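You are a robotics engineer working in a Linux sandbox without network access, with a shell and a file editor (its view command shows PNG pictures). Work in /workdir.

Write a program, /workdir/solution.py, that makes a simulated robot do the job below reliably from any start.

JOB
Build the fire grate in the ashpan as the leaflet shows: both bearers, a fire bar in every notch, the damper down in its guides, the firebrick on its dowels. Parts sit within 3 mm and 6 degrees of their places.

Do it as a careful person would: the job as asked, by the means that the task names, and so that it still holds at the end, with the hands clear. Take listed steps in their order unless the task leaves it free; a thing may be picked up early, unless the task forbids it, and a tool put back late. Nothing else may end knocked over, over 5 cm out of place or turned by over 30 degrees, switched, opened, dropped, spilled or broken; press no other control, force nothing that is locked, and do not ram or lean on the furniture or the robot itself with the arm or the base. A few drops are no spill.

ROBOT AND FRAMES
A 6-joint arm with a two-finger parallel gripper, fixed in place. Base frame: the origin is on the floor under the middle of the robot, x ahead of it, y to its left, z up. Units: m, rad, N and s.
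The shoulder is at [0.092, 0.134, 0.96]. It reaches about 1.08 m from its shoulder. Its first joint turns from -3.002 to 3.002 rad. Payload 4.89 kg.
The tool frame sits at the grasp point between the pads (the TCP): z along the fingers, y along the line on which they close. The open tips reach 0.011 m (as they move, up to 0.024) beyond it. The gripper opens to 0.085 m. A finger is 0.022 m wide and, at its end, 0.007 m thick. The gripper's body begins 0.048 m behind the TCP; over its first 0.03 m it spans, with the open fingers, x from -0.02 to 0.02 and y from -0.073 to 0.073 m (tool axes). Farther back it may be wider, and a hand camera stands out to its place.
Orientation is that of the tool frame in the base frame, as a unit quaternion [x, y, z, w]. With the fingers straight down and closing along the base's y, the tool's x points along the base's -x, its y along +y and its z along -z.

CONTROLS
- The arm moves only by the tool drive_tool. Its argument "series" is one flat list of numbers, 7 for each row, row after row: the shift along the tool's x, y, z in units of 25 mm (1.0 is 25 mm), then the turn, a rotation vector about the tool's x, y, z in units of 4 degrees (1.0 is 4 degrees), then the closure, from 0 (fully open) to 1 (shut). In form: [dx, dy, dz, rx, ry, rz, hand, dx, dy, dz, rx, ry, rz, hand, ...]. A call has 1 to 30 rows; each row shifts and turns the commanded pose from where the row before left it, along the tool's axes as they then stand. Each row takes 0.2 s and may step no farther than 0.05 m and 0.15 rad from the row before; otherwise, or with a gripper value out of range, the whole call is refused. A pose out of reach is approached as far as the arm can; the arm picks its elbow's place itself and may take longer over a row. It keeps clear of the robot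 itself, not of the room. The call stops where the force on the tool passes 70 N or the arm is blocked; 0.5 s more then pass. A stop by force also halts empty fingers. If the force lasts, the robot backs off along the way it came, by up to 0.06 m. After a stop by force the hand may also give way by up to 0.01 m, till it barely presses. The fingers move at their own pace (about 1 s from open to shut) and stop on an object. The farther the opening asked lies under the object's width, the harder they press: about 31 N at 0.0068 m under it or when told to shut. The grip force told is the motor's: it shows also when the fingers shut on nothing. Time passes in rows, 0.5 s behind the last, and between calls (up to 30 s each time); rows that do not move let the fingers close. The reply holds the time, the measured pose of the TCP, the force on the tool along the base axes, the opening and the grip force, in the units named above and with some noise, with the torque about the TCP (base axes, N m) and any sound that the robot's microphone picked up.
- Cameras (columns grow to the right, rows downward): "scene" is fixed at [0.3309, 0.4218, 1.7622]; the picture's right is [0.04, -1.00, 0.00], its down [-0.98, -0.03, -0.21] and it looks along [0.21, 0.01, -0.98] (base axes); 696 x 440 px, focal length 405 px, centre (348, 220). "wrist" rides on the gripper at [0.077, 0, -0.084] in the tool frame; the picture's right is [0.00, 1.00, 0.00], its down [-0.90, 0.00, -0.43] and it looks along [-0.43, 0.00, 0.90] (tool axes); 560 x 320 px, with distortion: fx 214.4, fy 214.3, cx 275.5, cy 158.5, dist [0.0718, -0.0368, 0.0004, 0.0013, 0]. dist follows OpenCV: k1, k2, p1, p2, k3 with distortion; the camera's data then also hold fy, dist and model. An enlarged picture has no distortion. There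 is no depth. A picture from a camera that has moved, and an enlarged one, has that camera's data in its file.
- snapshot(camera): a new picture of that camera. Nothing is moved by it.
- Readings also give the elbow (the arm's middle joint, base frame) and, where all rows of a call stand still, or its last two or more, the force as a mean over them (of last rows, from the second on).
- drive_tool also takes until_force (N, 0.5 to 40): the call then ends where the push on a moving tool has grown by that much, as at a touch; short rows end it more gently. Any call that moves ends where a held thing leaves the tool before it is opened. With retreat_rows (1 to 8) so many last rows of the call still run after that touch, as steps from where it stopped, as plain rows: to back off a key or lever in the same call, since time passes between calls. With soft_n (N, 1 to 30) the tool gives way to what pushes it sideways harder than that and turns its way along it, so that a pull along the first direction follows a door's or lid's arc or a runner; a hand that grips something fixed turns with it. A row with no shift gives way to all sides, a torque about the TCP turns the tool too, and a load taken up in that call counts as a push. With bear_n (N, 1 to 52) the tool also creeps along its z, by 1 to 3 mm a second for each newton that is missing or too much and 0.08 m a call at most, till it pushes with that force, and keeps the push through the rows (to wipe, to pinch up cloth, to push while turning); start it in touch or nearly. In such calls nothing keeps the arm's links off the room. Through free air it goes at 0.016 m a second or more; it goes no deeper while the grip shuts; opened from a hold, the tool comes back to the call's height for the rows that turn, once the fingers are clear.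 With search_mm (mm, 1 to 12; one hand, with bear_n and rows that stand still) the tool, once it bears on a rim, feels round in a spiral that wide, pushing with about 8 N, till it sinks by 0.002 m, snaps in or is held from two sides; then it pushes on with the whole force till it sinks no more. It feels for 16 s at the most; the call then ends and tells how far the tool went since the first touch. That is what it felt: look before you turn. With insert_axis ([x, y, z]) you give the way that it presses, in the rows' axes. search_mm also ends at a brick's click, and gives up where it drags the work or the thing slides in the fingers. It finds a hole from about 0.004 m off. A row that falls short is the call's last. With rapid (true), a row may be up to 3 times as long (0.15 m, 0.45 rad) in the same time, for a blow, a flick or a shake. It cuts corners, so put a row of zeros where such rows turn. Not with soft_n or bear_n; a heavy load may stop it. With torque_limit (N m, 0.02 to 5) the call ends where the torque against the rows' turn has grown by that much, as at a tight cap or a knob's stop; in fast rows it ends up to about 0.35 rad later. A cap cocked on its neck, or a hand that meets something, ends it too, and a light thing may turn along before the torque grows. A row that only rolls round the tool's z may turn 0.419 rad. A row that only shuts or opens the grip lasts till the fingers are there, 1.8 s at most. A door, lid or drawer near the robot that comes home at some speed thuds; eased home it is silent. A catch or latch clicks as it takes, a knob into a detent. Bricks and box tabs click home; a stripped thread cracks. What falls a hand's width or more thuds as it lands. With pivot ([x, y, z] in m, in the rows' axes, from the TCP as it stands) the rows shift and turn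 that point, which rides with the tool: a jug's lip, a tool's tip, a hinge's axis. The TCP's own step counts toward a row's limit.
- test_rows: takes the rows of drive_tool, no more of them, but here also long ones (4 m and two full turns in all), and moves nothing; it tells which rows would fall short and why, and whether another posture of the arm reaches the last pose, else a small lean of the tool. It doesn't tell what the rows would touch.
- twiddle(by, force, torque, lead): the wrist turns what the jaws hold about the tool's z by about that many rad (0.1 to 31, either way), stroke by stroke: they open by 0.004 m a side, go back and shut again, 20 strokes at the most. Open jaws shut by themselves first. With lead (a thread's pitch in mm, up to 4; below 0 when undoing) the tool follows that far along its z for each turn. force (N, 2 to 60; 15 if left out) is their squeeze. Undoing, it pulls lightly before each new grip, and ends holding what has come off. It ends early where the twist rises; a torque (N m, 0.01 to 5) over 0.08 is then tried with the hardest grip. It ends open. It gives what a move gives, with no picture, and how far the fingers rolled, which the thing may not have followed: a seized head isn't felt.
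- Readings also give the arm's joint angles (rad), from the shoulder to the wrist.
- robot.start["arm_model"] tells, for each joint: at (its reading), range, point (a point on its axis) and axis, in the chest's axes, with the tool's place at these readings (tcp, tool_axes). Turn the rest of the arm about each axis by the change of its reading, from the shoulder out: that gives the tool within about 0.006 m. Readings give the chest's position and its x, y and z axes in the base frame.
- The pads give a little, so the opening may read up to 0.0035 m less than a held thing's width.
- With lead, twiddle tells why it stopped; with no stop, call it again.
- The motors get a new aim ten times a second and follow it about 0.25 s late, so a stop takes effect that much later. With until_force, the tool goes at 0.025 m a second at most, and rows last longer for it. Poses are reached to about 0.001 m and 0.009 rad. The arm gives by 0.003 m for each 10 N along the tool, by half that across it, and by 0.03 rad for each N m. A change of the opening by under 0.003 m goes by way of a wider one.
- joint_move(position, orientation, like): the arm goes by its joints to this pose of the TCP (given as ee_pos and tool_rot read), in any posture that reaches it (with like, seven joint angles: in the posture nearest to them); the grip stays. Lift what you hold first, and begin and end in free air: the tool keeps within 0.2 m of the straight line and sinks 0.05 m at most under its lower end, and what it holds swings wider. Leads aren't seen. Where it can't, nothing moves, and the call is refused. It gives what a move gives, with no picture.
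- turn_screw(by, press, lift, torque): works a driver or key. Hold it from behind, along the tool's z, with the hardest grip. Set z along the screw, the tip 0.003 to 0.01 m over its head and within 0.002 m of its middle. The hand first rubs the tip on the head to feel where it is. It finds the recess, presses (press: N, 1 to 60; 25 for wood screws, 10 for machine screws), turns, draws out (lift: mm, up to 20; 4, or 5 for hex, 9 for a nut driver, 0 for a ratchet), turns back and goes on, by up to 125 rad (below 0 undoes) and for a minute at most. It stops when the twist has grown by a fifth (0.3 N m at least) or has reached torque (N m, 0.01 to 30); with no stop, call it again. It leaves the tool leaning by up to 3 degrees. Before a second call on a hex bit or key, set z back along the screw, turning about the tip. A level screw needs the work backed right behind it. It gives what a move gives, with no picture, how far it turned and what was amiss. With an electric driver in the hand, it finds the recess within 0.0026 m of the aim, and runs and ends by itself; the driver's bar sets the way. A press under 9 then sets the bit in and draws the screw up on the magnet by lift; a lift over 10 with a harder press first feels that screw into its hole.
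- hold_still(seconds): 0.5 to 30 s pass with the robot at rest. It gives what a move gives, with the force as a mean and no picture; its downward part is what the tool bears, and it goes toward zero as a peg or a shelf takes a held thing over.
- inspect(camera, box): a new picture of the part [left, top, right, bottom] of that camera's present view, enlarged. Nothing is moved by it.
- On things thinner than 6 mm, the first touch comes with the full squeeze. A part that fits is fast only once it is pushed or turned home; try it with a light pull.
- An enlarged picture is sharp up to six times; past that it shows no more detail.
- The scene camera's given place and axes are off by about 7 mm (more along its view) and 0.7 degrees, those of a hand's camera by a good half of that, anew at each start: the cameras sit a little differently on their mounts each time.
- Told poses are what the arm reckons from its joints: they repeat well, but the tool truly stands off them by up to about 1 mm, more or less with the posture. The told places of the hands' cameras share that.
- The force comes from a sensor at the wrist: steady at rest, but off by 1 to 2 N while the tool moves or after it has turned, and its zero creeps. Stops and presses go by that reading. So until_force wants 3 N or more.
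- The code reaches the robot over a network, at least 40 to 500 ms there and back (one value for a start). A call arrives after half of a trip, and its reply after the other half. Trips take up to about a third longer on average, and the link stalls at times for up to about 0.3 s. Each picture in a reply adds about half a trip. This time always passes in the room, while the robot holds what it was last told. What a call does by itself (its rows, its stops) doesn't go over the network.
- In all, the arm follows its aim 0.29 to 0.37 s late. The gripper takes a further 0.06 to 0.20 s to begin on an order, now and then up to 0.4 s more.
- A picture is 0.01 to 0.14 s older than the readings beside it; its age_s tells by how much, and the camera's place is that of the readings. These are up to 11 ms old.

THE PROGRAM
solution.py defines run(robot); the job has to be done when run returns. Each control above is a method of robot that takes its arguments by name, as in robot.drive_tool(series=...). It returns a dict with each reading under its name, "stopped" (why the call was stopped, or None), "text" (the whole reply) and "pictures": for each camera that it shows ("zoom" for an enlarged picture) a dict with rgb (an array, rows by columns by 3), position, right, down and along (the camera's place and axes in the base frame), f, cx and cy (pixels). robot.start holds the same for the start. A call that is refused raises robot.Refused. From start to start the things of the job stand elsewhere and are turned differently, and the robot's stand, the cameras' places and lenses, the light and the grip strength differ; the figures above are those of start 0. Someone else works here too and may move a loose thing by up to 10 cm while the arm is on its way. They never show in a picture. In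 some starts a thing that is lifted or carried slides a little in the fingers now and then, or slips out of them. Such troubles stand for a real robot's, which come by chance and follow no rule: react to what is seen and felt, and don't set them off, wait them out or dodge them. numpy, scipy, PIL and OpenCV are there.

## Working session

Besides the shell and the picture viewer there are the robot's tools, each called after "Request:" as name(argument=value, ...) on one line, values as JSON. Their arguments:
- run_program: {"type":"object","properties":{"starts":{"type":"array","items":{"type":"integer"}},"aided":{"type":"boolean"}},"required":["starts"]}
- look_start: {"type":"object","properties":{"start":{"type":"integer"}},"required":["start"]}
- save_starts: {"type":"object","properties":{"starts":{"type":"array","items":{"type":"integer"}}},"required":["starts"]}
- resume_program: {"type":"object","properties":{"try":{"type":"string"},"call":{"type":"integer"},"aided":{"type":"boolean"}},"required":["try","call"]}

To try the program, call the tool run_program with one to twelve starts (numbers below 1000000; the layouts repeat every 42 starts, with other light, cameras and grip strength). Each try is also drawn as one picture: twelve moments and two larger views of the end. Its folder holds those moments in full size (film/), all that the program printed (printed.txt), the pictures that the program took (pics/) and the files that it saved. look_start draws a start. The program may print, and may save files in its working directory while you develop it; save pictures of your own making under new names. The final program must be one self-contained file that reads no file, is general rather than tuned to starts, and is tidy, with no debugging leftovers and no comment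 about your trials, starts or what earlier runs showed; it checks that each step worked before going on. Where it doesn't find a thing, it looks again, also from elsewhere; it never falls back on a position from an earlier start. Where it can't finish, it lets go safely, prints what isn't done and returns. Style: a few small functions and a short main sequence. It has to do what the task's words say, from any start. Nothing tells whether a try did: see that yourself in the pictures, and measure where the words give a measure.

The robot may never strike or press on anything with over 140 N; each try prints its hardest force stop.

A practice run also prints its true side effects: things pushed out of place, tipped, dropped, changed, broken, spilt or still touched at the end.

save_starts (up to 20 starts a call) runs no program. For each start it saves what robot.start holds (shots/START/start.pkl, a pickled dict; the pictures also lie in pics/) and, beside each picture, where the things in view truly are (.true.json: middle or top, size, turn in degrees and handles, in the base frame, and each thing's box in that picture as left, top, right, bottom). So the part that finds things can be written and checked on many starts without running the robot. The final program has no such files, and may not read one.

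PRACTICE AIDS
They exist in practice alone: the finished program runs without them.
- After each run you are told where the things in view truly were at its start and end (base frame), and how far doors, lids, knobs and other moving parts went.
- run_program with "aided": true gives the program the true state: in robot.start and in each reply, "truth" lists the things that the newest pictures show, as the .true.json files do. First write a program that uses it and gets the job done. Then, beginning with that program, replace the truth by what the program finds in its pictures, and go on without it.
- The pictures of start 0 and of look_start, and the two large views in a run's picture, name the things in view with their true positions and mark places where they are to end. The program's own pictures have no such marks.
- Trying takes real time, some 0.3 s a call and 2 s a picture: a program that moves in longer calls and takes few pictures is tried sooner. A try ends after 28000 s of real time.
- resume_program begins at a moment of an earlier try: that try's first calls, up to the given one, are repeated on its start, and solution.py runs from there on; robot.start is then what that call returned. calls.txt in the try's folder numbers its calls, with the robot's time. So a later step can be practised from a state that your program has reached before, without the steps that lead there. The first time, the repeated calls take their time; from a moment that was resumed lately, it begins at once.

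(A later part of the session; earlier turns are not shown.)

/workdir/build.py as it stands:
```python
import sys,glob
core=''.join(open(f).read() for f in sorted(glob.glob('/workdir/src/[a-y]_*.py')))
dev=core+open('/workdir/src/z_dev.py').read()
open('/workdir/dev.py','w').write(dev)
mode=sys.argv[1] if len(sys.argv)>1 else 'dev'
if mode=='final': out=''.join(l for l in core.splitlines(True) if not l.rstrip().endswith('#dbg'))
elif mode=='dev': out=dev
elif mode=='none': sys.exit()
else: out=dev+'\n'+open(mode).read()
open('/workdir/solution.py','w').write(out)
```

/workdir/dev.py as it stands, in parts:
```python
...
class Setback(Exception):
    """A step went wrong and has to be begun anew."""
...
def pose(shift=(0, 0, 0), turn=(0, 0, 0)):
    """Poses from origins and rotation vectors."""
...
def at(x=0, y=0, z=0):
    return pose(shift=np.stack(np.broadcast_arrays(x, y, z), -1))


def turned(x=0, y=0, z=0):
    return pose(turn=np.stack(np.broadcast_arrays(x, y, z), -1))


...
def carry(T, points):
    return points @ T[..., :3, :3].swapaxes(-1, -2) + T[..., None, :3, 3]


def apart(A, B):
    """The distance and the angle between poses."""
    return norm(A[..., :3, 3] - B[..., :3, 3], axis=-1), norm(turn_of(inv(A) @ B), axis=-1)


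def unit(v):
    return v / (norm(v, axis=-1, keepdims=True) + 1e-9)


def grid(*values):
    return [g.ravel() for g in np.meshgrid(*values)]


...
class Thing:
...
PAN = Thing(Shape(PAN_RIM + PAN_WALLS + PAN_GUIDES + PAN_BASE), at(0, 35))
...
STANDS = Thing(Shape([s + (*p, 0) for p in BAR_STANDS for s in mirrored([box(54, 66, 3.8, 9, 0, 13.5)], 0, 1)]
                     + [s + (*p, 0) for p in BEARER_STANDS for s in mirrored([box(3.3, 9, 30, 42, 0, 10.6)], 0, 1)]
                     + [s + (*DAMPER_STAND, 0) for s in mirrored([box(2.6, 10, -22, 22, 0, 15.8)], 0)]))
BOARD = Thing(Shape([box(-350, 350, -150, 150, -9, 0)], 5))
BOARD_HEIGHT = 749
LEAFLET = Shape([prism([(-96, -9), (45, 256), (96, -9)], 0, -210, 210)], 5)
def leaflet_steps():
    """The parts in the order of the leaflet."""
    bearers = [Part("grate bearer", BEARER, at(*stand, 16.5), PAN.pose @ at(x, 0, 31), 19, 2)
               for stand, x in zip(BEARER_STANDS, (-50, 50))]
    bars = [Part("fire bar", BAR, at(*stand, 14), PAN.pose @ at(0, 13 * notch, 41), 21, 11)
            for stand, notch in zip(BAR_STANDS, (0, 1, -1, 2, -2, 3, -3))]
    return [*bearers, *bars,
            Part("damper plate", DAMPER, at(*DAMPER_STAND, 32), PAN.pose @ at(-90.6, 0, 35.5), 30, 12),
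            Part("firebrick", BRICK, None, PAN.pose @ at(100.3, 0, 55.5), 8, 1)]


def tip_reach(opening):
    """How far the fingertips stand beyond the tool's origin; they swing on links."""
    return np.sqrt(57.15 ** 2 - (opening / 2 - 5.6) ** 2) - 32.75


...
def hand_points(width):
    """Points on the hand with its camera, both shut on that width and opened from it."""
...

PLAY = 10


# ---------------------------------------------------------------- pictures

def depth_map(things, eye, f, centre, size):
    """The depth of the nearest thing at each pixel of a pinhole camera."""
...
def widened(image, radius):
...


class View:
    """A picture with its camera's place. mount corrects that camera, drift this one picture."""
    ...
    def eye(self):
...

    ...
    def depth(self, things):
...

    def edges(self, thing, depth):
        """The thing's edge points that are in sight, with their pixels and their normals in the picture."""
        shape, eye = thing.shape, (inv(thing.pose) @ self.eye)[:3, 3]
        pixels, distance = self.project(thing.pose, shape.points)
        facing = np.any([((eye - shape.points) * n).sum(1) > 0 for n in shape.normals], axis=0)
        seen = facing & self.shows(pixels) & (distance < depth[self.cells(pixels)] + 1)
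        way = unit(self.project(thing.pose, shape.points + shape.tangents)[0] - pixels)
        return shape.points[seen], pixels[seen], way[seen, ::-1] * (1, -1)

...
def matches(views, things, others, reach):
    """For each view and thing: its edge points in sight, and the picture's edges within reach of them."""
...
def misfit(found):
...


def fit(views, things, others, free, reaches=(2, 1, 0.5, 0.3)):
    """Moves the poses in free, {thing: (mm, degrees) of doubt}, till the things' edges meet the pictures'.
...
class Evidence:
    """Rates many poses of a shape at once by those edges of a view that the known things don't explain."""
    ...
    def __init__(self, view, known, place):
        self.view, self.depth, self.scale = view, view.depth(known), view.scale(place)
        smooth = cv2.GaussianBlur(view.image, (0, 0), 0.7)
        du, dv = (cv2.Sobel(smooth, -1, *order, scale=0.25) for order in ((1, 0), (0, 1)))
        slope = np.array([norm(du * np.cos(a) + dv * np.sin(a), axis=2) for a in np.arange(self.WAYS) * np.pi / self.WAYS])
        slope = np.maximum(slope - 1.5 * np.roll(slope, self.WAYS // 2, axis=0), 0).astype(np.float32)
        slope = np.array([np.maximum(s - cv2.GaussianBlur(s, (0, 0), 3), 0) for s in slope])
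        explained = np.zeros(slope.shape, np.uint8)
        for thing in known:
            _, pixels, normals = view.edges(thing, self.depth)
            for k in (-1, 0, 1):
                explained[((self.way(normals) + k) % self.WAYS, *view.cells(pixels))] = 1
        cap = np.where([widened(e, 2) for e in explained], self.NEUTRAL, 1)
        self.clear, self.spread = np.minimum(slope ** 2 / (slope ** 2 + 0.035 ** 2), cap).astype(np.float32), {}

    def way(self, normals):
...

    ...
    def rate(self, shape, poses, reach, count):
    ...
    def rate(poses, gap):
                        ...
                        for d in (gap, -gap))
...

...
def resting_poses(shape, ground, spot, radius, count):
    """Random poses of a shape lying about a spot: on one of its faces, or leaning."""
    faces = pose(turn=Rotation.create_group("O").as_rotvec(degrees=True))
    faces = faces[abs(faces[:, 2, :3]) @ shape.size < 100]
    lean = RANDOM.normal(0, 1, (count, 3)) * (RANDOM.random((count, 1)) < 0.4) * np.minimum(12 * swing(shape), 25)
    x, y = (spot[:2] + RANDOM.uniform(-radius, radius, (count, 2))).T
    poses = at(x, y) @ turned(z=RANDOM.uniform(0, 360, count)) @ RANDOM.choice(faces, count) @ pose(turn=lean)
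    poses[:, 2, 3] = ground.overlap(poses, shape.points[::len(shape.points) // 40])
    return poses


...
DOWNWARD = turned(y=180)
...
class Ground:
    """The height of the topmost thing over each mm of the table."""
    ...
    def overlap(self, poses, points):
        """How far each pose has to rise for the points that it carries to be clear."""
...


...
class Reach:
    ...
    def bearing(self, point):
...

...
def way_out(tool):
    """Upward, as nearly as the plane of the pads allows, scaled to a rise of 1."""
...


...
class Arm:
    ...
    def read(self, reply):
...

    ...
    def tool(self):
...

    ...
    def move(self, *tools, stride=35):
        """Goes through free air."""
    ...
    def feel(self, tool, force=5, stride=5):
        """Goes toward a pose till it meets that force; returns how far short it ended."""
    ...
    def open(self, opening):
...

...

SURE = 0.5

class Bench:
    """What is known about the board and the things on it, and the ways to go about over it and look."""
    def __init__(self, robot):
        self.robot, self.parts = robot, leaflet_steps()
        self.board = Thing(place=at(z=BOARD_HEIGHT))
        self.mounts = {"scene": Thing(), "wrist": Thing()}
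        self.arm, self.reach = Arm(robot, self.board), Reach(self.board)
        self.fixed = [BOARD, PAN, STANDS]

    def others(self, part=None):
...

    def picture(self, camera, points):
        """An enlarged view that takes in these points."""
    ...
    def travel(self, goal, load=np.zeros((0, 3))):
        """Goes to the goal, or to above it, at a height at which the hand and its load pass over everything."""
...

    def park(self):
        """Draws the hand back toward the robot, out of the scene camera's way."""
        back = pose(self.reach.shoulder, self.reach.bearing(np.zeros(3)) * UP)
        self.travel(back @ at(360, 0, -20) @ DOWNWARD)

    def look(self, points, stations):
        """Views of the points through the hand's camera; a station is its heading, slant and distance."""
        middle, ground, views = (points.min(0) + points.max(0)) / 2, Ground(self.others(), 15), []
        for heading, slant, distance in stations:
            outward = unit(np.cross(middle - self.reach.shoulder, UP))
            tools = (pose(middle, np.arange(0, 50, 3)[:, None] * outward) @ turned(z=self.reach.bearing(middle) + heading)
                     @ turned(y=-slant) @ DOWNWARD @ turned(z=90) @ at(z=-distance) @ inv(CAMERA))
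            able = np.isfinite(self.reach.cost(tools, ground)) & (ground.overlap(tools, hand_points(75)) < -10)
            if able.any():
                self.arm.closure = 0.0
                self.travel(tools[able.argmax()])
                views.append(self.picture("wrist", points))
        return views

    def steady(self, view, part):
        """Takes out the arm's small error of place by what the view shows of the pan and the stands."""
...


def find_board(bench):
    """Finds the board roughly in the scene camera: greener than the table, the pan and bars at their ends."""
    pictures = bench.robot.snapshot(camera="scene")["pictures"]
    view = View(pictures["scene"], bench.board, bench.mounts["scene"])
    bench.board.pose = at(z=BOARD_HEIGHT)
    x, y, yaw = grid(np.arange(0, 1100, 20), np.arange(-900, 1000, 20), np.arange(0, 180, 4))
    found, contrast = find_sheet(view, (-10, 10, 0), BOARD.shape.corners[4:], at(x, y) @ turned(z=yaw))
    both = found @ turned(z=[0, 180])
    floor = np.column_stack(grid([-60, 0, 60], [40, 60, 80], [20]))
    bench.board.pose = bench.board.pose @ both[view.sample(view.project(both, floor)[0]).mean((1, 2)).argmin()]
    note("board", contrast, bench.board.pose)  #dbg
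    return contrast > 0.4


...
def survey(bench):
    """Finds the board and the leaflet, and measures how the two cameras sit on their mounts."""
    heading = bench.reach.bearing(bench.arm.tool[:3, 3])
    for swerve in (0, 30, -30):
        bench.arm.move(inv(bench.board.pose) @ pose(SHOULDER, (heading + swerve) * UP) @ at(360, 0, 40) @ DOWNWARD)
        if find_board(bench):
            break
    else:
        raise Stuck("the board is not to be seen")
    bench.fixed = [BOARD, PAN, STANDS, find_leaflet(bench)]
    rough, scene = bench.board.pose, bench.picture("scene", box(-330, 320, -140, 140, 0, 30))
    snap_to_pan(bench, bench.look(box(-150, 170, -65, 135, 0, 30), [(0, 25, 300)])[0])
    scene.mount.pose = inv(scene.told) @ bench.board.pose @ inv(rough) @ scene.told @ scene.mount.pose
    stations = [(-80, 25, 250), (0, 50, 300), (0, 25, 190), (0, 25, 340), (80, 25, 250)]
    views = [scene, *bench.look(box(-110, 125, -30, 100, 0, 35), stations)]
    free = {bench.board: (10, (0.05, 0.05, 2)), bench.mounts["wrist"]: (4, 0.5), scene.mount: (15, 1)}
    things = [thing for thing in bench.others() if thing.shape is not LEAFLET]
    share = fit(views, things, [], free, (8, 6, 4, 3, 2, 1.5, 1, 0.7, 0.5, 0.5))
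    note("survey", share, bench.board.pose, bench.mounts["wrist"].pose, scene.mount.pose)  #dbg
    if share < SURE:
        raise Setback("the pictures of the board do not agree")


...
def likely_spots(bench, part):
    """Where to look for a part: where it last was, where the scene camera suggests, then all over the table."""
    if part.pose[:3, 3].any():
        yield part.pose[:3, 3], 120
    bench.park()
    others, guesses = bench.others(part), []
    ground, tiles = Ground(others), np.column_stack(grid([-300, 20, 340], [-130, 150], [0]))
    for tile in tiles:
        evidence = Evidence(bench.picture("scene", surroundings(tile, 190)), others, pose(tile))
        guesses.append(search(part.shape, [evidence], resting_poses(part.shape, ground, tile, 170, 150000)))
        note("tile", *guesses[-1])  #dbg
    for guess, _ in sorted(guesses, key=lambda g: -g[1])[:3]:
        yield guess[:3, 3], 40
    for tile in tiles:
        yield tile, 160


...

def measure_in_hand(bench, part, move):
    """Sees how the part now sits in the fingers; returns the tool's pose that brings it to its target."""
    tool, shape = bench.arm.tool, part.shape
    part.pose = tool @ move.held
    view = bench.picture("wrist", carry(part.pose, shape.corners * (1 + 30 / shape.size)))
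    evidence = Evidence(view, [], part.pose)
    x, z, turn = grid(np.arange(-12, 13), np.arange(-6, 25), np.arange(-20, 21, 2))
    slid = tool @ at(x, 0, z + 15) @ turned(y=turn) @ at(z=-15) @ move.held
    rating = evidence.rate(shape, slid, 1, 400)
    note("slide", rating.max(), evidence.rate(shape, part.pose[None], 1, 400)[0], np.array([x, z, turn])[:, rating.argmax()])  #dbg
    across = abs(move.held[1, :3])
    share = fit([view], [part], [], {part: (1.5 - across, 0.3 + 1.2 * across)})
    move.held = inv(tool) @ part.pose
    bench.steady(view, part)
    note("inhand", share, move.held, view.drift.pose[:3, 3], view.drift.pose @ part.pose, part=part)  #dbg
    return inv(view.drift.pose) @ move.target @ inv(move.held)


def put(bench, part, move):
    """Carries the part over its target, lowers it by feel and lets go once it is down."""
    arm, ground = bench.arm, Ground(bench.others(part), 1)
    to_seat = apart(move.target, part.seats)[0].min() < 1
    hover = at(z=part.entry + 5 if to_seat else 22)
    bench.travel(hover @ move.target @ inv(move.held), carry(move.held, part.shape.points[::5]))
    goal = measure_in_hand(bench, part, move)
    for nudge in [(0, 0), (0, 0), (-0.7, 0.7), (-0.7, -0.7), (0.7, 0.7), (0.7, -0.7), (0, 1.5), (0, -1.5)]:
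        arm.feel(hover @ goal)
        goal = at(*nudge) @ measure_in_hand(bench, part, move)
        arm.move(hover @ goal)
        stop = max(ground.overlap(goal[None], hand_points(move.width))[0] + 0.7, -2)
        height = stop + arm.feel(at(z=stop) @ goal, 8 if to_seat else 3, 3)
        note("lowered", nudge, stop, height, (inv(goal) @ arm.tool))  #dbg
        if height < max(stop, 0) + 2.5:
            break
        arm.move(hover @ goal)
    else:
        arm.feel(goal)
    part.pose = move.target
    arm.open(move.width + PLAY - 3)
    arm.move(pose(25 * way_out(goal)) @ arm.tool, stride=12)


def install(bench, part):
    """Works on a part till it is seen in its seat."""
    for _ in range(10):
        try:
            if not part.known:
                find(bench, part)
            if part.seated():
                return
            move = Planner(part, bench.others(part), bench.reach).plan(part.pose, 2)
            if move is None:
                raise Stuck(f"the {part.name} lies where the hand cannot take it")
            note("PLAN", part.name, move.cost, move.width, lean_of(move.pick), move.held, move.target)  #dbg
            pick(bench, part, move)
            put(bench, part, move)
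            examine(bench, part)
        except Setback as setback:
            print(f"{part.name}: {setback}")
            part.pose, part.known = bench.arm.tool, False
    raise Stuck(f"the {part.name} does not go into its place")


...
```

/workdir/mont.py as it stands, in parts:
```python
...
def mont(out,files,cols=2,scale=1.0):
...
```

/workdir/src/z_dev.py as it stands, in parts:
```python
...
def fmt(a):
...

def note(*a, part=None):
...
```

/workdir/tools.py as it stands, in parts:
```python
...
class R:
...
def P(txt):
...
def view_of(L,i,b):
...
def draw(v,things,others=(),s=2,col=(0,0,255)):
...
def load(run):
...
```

View /workdir/pics/a.png

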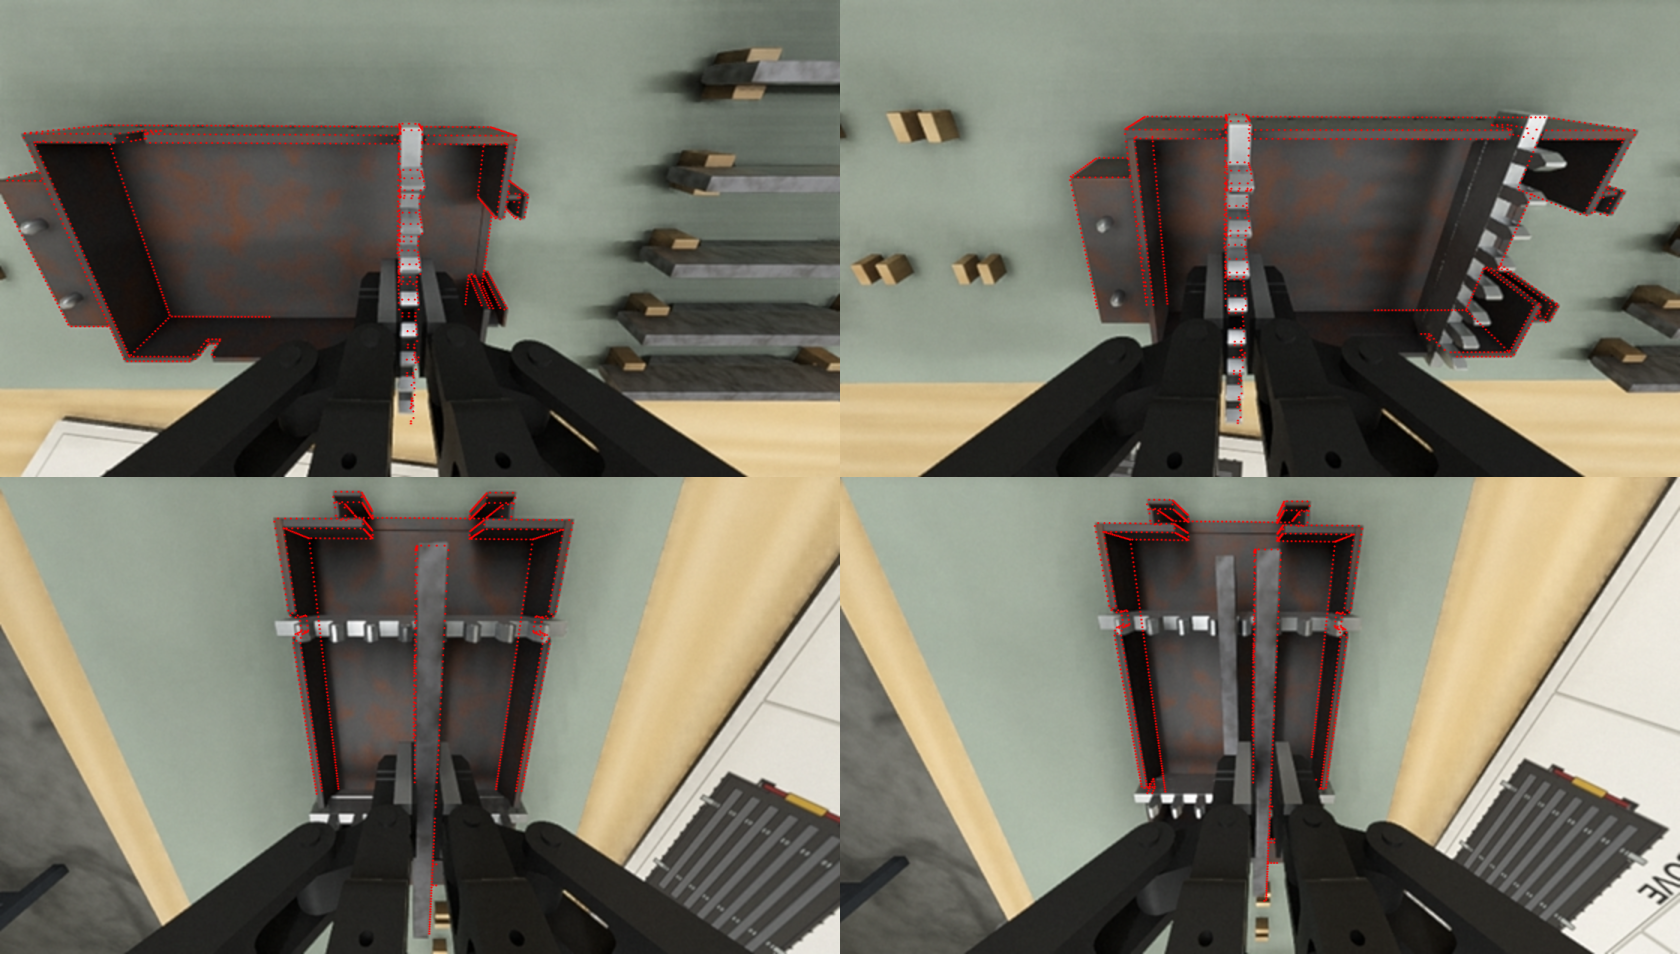

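```bash
cd /workdir && cat > t.py <<'E'
from tools import *
for s in range(30):
    d=pickle.load(open(f'shots/{s}/start.pkl','rb'));p=d['pictures']['scene']
    print(s,d['ee_pos'],np.round(p['position'],2),np.round(p['along'],2),round(p['f']))
mont('pics/a.png',[f'shots/{s}/pics/000_scene.png' for s in (1,9,17,18,20,24)],3,0.8)
E
python3 t.py
```

```text
0 [0.5603, 0.0173, 1.0746] [0.33 0.42 1.76] [ 0.21  0.01 -0.98] 405
1 [0.1728, 0.5632, 1.0869] [0.69 0.02 1.79] [-0.11  0.38 -0.92] 480
2 [0.3792, 0.2656, 1.0548] [0.5  0.24 1.77] [ 0.11  0.14 -0.98] 589
3 [0.1871, 0.4965, 1.0174] [0.34 0.16 2.14] [ 0.26  0.19 -0.95] 604
4 [0.3614, 0.3388, 1.0884] [ 0.78 -0.03  1.75] [-0.09  0.36 -0.93] 461
5 [0.2355, 0.4878, 1.0851] [0.73 0.08 1.71] [-0.2   0.32 -0.93] 438
6 [0.5458, 0.1286, 1.057] [0.4  0.2  1.74] [ 0.22  0.19 -0.96] 521
7 [0.4144, 0.2604, 1.0259] [0.54 0.02 1.75] [ 0.22  0.31 -0.93] 604
8 [0.2829, 0.4819, 1.0192] [ 0.68 -0.03  1.74] [-0.09  0.32 -0.94] 483
9 [0.3251, 0.3223, 1.002] [0.81 0.18 1.77] [-0.07  0.32 -0.94] 464
10 [0.5716, 0.0466, 1.0641] [0.44 0.19 1.74] [ 0.23  0.25 -0.94] 566
11 [0.5074, 0.1365, 1.0675] [0.33 0.23 1.79] [ 0.18  0.14 -0.97] 503
12 [0.3801, 0.255, 1.0778] [0.5  0.15 1.77] [ 0.09  0.35 -0.93] 604
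13 [0.5909, 0.0928, 1.0267] [0.68 0.11 1.77] [-0.03  0.21 -0.98] 454
14 [0.5612, -0.0052, 1.0983] [0.54 0.05 1.77] [ 0.1   0.28 -0.95] 547
15 [0.3685, 0.4582, 1.0251] [0.49 0.01 2.06] [ 0.19  0.34 -0.92] 604
16 [0.5454, -0.1234, 1.0648] [0.54 0.09 1.8 ] [ 0.09  0.29 -0.95] 583
17 [0.1834, 0.5518, 1.0436] [0.28 0.38 1.79] [ 0.38  0.02 -0.92] 539
18 [0.5265, 0.3401, 1.0233] [0.33 0.03 2.04] [ 0.22  0.28 -0.93] 604
19 [0.1012, 0.5278, 0.9938] [0.41 0.19 1.79] [ 0.16  0.14 -0.98] 479
20 [0.4034, 0.338, 1.0258] [0.6  0.29 1.77] [ 0.11  0.18 -0.98] 595
21 [0.3149, 0.2967, 1.0539] [ 0.71 -0.07  1.82] [-0.08  0.37 -0.93] 576
22 [0.3106, 0.4845, 1.0604] [0.5  0.26 1.75] [ 0.15  0.1  -0.98] 460
23 [0.5567, 0.066, 0.9989] [0.45 0.1  1.74] [ 0.02  0.35 -0.94] 604
24 [0.5142, 0.3581, 1.0836] [0.3  0.19 2.08] [ 0.2   0.11 -0.97] 599
25 [0.6121, -0.1347, 1.0659] [0.68 0.12 1.82] [-0.05  0.26 -0.96] 519
26 [0.418, 0.469, 1.0891] [ 0.58 -0.04  1.73] [ 0.02  0.38 -0.92] 536
27 [0.1043, 0.492, 1.0521] [0.27 0.51 1.82] [ 0.32 -0.06 -0.95] 504
28 [0.3375, 0.307, 1.0123] [ 0.67 -0.01  1.76] [-0.05  0.37 -0.93] 559
29 [0.4295, 0.381, 1.0509] [ 0.63 -0.06  1.78] [-0.07  0.25 -0.97] 470
```

View /workdir/pics/a.png

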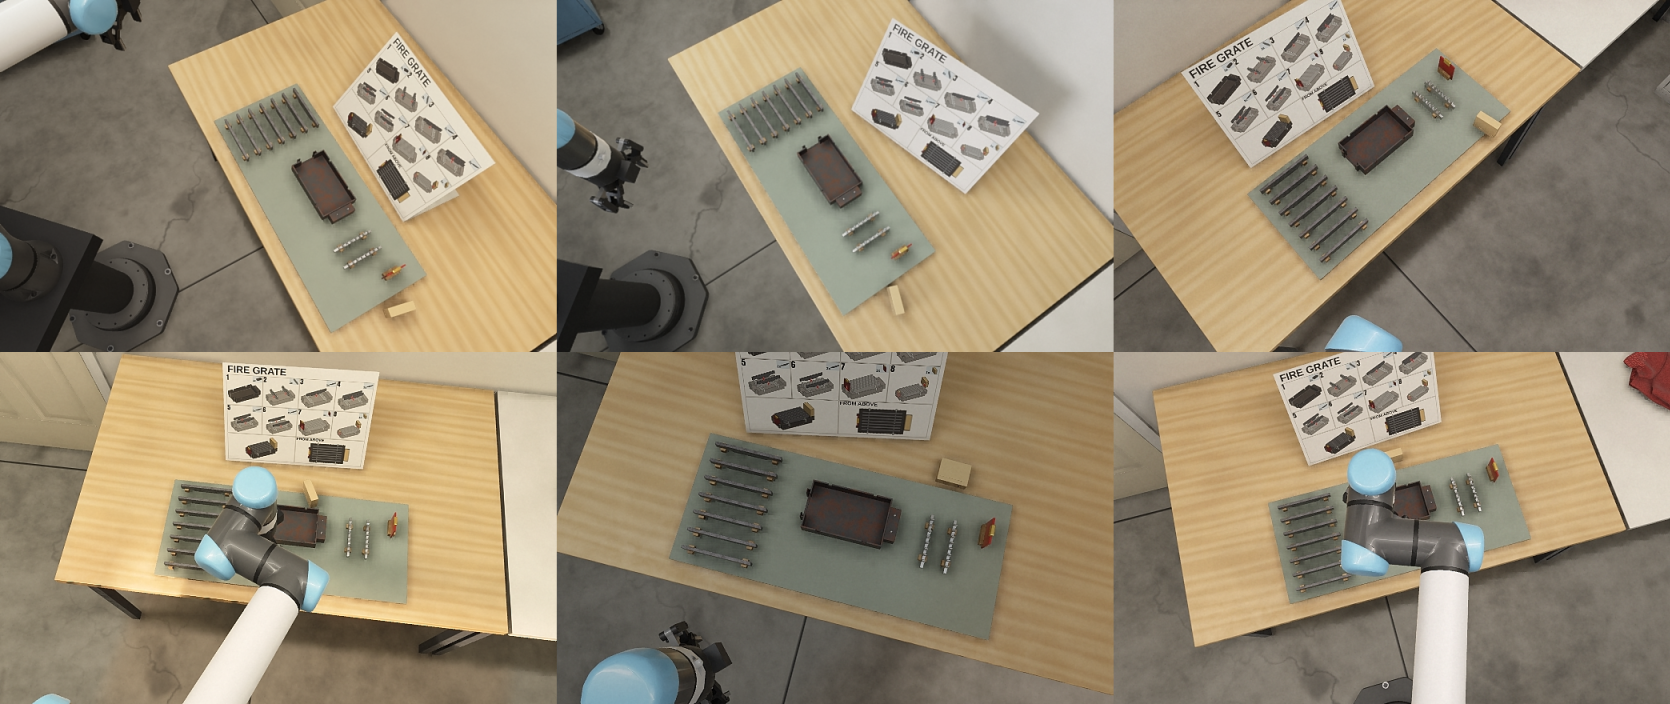

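```bash
cd /workdir && cat > t.py <<'E'
from tools import *
L=load('012_start0');b=Bench(R(L[0][2]));b.board.pose=P('<646.8 392.6 749.1|-0.0 0.0 -45.05>');b.mounts['wrist'].pose=P('<-5.1 2.9 8.1|-0.1 0.4 -0.1>');b.mounts['scene'].pose=P('<-11.9 -2.0 12.3|-0.2 0.4 -0.2>')
ims=[]
for p in b.parts[:4]: p.pose=p.seats[0]
for p in b.parts[2:4]: p.pose=p.seats[0]@at(z=.6)
for i in (114,116,57,59):
    v=view_of(L,i,b);b.steady(v,b.parts[3]);ims.append(draw(v,b.parts[:4] if i>100 else b.parts[:1],[PAN]));print(v.size,v.f,L[i][1])
mont('pics/a.png',ims,2,0.85)
E
python3 t.py
```

```text
(318, 560) 310.9 {'camera': 'wrist', 'box': [94, 35, 484, 258]}
(318, 560) 576.3 {'camera': 'wrist', 'box': [177, 99, 384, 218]}
(318, 560) 539.7 {'camera': 'wrist', 'box': [172, 92, 393, 219]}
(318, 560) 473.9 {'camera': 'wrist', 'box': [147, 74, 401, 219]}
```

View /workdir/pics/a.png

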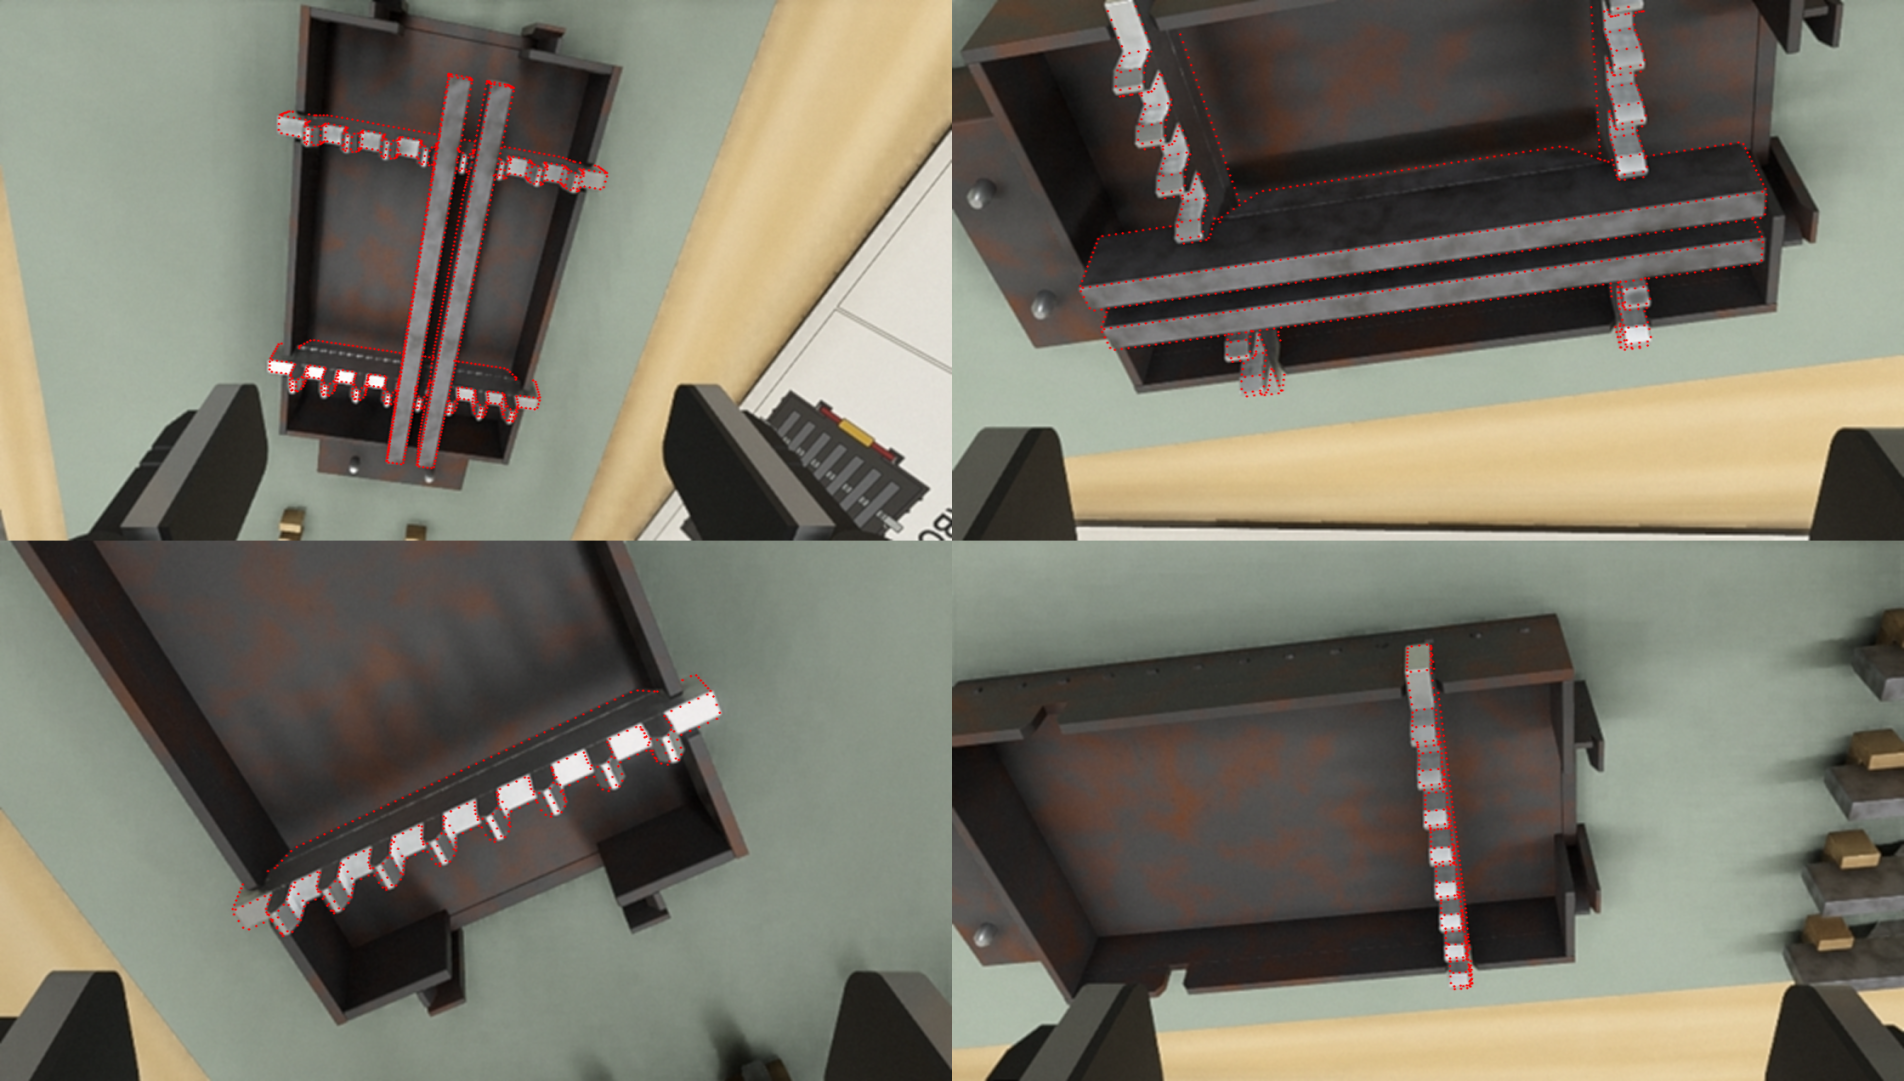

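```bash
cd /workdir && cat > ed.py <<'E'
import glob
def sub(old,new):
    hits=[f for f in sorted(glob.glob('/workdir/src/*.py')) if old in open(f).read()]
    assert len(hits)==1 and open(hits[0]).read().count(old)==1,(old,hits)
    s=open(hits[0]).read();open(hits[0],'w').write(s.replace(old,new))
def between(a,b,new):
    hits=[f for f in sorted(glob.glob('/workdir/src/*.py')) if a in open(f).read()]
    assert len(hits)==1,(a,hits)
    s=open(hits[0]).read();i=s.index(a);j=s.index(b,i+1) if b else len(s);open(hits[0],'w').write(s[:i]+new+s[j:])
E
cat > t.py <<'E'
from tools import *
L=load('012_start0')
def match2(self, pixels, normals, reach):
        steps = np.arange(-int(2 * reach) - 3, int(2 * reach) + 4)
        line = pixels[:, None] + steps[:, None] * normals[:, None]
        side = (normals[:, ::-1] * (1, -1))[:, None]
        profile = np.mean([cv2.remap(self.lin,(line + k * side).astype(np.float32), None, cv2.INTER_LINEAR, borderMode=cv2.BORDER_REPLICATE) for k in (-1.5, 0, 1.5)], axis=0)
        slope = norm(profile[:, 2:] - profile[:, :-2], axis=2)
        before, here, after = slope[:, :-2], slope[:, 1:-1], slope[:, 2:]
        peak = (here >= before) & (here > after)
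        offset = peak * (steps[2:-2] + 0.5 * (after - before) / np.maximum(2 * here - before - after, 1e-6))
        here=here/profile[:,2:-2].mean(2)/G
        clear = peak * here ** 2 / (here ** 2 + 0.1 ** 2)
        best = np.arange(len(pixels)), (clear * np.exp(-0.5 * (offset / reach) ** 2)).argmax(1)
        return offset[best], clear[best]
m1=View.match
for G in (0,1,1.6,2.2):
    View.match=match2 if G else m1
    b=Bench(R(L[0][2]));b.board.pose=P('<646.8 392.6 749.1|-0.0 0.0 -45.05>');b.mounts['wrist'].pose=P('<-5.1 2.9 8.1|-0.1 0.4 -0.1>');b.mounts['scene'].pose=P('<-11.9 -2.0 12.3|-0.2 0.4 -0.2>')
    def V(i):
        v=view_of(L,i,b);v.lin=cv2.GaussianBlur((v.rgb.astype(np.float32)+20)**G,(0,0),.7);return v
    views=[V(i) for i in (4,8,10,12,14,16)]
    free = {b.board: (10, (0.05, 0.05, 2)), b.mounts["wrist"]: (4, 0.5), b.mounts['scene']: (15, 1)}
    sh=fit(views,b.others(),[],free,(1,.7,.5,.5));f=list(matches(views,b.others(),[],.5));e=misfit(f);c=np.concatenate([m[-1] for m in f])
    print(G,sh,np.median(abs(e[c>.7])),fmt(b.board.pose),fmt(b.mounts['wrist'].pose))
    for i,k,h in ((44,0,'<0.0 0.0 12.3|-127.28 127.28 0.0>'),(46,0,'<0.0 0.0 12.3|-127.28 127.28 0.0>'),(70,1,'<0.0 0.0 12.3|-127.28 127.28 0.0>'),(89,2,'<0.0 0.0 12.4|-0.0 -180.0 -0.0>'),(108,3,'<0.0 0.0 29.4|-0.0 -180.0 -0.0>')):
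        v=V(i);p=b.parts[k];p.pose=v.tool@P(h);across=abs(P(h)[1,:3])
        s=fit([v],[p],[],{p:(5-4.5*across,.3+5*across)},(1,.5,.3,.3));print('  ',s,fmt(inv(v.tool)@p.pose@inv(P(h))))
E
python3 t.py
```

```text
0 0.9058949134446732 0.25370137141329635 <646.8 392.6 749.1|-0.0 0.0 -45.0> <-5.1 2.9 8.1|-0.1 0.4 -0.1>
   0.7136929460580913 <0.7 0.2 -1.7|-0.2 -1.2 -0.2>
   0.819672131147541 <0.5 0.2 -0.9|-0.3 -4.2 0.0>
   0.9279661016949152 <-0.8 0.4 0.1|-0.2 -0.2 -0.1>
   0.9770114942528736 <1.1 0.1 3.2|-0.1 -2.4 0.3>
   0.9696969696969697 <1.6 -0.1 1.2|-0.2 -4.0 0.3>
1 0.9011139935907218 0.23122841750018278 <646.8 392.6 749.1|-0.0 0.0 -45.0> <-5.1 2.9 8.1|-0.1 0.4 -0.1>
   0.7647058823529411 <0.6 0.2 -2.1|-0.2 -0.5 -0.2>
   0.7510204081632653 <-0.1 0.2 -1.2|-0.3 -2.8 0.0>
   0.9141630901287554 <-0.9 0.5 0.2|-0.2 -0.4 -0.1>
   0.9826589595375722 <1.1 0.2 3.8|-0.1 -2.7 0.3>
   0.9402985074626866 <1.4 0.1 3.5|-0.2 -3.5 0.2>
1.6 0.8935683222705425 0.2193468731937297 <646.8 392.6 749.1|-0.0 0.0 -45.0> <-5.1 2.9 8.2|-0.1 0.4 -0.1>
   0.7782426778242678 <0.6 0.2 -2.1|-0.2 -0.6 -0.1>
   0.763265306122449 <-0.2 0.2 -1.2|-0.3 -2.5 0.1>
   0.9184549356223176 <-1.0 0.5 0.2|-0.2 -0.5 -0.1>
   0.9766081871345029 <1.1 0.2 4.1|-0.1 -2.8 0.3>
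   0.9502487562189055 <1.6 0.1 4.1|-0.3 -3.9 0.3>
2.2 0.885936784241869 0.20878016885973855 <646.8 392.6 749.1|-0.0 0.0 -45.0> <-5.1 2.9 8.3|-0.1 0.4 -0.1>
   0.7448559670781894 <0.2 0.3 -1.5|-0.2 -1.3 -0.1>
   0.7682926829268293 <-0.3 0.2 -0.9|-0.3 -2.5 0.1>
   0.9137931034482759 <-1.0 0.5 0.3|-0.2 -0.5 -0.1>
   0.9770114942528736 <1.2 0.3 4.5|-0.1 -2.9 0.3>
   0.9504950495049505 <1.8 0.2 4.6|-0.3 -4.3 0.3>
```

```bash
cd /workdir && cat > e1.py <<'E'
from ed import *
sub('''        facing = np.any([((eye - shape.points) * n).sum(1) > 0 for n in shape.normals], axis=0)''',
    '''        facing = np.any([(unit(eye - shape.points) * n).sum(1) > 0.2 for n in shape.normals], axis=0)''')
sub('''        cap = np.where([widened(e, 2) for e in explained], self.NEUTRAL, 1)
''','''        explained |= view.depth([thing for thing in known if thing.shape is not LEAFLET]) > self.depth
        cap = np.where([widened(e, 2) for e in explained], self.NEUTRAL, 1)
''')
sub('''    poses[:, 2, 3] = ground.overlap(poses, shape.points[::len(shape.points) // 40])
    return poses
''','''    poses[:, 2, 3] = ground.overlap(poses, shape.points[::len(shape.points) // 40])
    return poses[poses[:, 2, 3] < 100]
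''')
sub("13 * notch, 41), 21, 11)","13 * notch, 41.5), 21, 12)")
sub('''

PLAY = 10
''','')
sub('''

def tip_reach''','''

PLAY = 10


def tip_reach''')
between('    def park(self):','    def look(','''    def park(self, swerve=40):
        """Swings the hand to the nearer side of the board, out of the scene camera's way."""
        heading = self.reach.bearing(np.zeros(3))
        sides = pose(self.reach.shoulder) @ turned(z=[heading - swerve, heading + swerve]) @ at(470, 0, 60) @ DOWNWARD
        self.travel(sides[apart(sides, self.arm.tool)[0].argmin()])

''')
sub('''        self.board = Thing(place=at(z=BOARD_HEIGHT))
''','''        eye, along = (1000 * np.array(robot.start["pictures"]["scene"][key]) for key in ("position", "along"))
        self.board = Thing(place=pose(eye + along * (BOARD_HEIGHT - eye[2]) / along[2]))
''')
sub('''    bench.board.pose = at(z=BOARD_HEIGHT)
    x, y, yaw = grid(np.arange(0, 1100, 20), np.arange(-900, 1000, 20), np.arange(0, 180, 4))
''','''    x, y, yaw = grid(np.arange(-500, 501, 20), np.arange(-500, 501, 20), np.arange(0, 180, 4))
''')
sub('''    both = found @ turned(z=[0, 180])
''','''    note("board", contrast, bench.board.pose @ found)  #dbg
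    if contrast < 0.4:
        raise Setback("the board is not to be seen")
    both = found @ turned(z=[0, 180])
''')
sub('''    note("board", contrast, bench.board.pose)  #dbg
    return contrast > 0.4
''','')
between('    heading = bench.reach.bearing(bench.arm.tool[:3, 3])','    bench.fixed = [BOARD, PAN, STANDS, find','''    bench.park()
    find_board(bench)
''')
between('def measure_in_hand','def install','''def measure_in_hand(bench, part, move):
    """Sees how the part now sits in the fingers; returns the tool's pose that brings it to its target."""
    tool, shape = bench.arm.tool, part.shape
    part.pose = tool @ move.held
    view = bench.picture("wrist", carry(part.pose, shape.corners * (1 + 30 / shape.size)))
    evidence = Evidence(view, [], part.pose)
    x, z, turn = grid(np.arange(-12, 13), np.arange(-6, 25), np.arange(-20, 21, 2))
    slid = tool @ at(x, 0, z + 15) @ turned(y=turn) @ at(z=-15) @ move.held
    rating = evidence.rate(shape, slid, 1, 400)
    note("slide", rating.max(), evidence.rate(shape, part.pose[None], 1, 400)[0], np.array([x, z, turn])[:, rating.argmax()], move.held, part=part)  #dbg
    across = abs(move.held[1, :3])
    share = fit([view], [part], [], {part: (1.5 - across, 0.3 + 1.2 * across)})
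    held = inv(tool) @ part.pose
    bench.steady(view, part)
    note("inhand", share, held @ inv(move.held), view.drift.pose[:3, 3], view.drift.pose @ part.pose, part=part)  #dbg
    return inv(view.drift.pose) @ move.target @ inv(move.held)


def put(bench, part, move):
    """Carries the part over its target, lowers it by feel and lets go once it is down."""
    arm, ground = bench.arm, Ground(bench.others(part), 1)
    to_seat = apart(move.target, part.seats)[0].min() < 1
    hover = at(z=part.entry + 5 if to_seat else 22)
    bench.travel(hover @ move.target @ inv(move.held), carry(move.held, part.shape.points[::5]))
    goal = measure_in_hand(bench, part, move)
    for nudge in [(0, 0), (0, 0), (-0.7, 0.7), (-0.7, -0.7), (0.7, 0.7), (0.7, -0.7), (0, 1.5), (0, -1.5)]:
        arm.feel(hover @ goal)
        goal = at(*nudge) @ measure_in_hand(bench, part, move)
        arm.move(hover @ goal)
        stop = max(ground.overlap(goal[None], hand_points(move.width))[0] + 0.7, -2)
        height = stop + arm.feel(at(z=stop) @ goal, 8 if to_seat else 3, 3)
        note("lowered", nudge, stop, height, (inv(goal) @ arm.tool))  #dbg
        if height < max(stop + 2, part.entry / 3):
            break
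        arm.move(hover @ goal)
    else:
        arm.feel(goal)
    part.pose = move.target
    arm.open(move.width + PLAY - 3)
    arm.move(pose(25 * way_out(goal)) @ arm.tool, stride=12)


''')
sub("SURE = 0.5","SURE = 0.7")
E
python3 e1.py && python3 build.py dev
```

```text
(no output)
```

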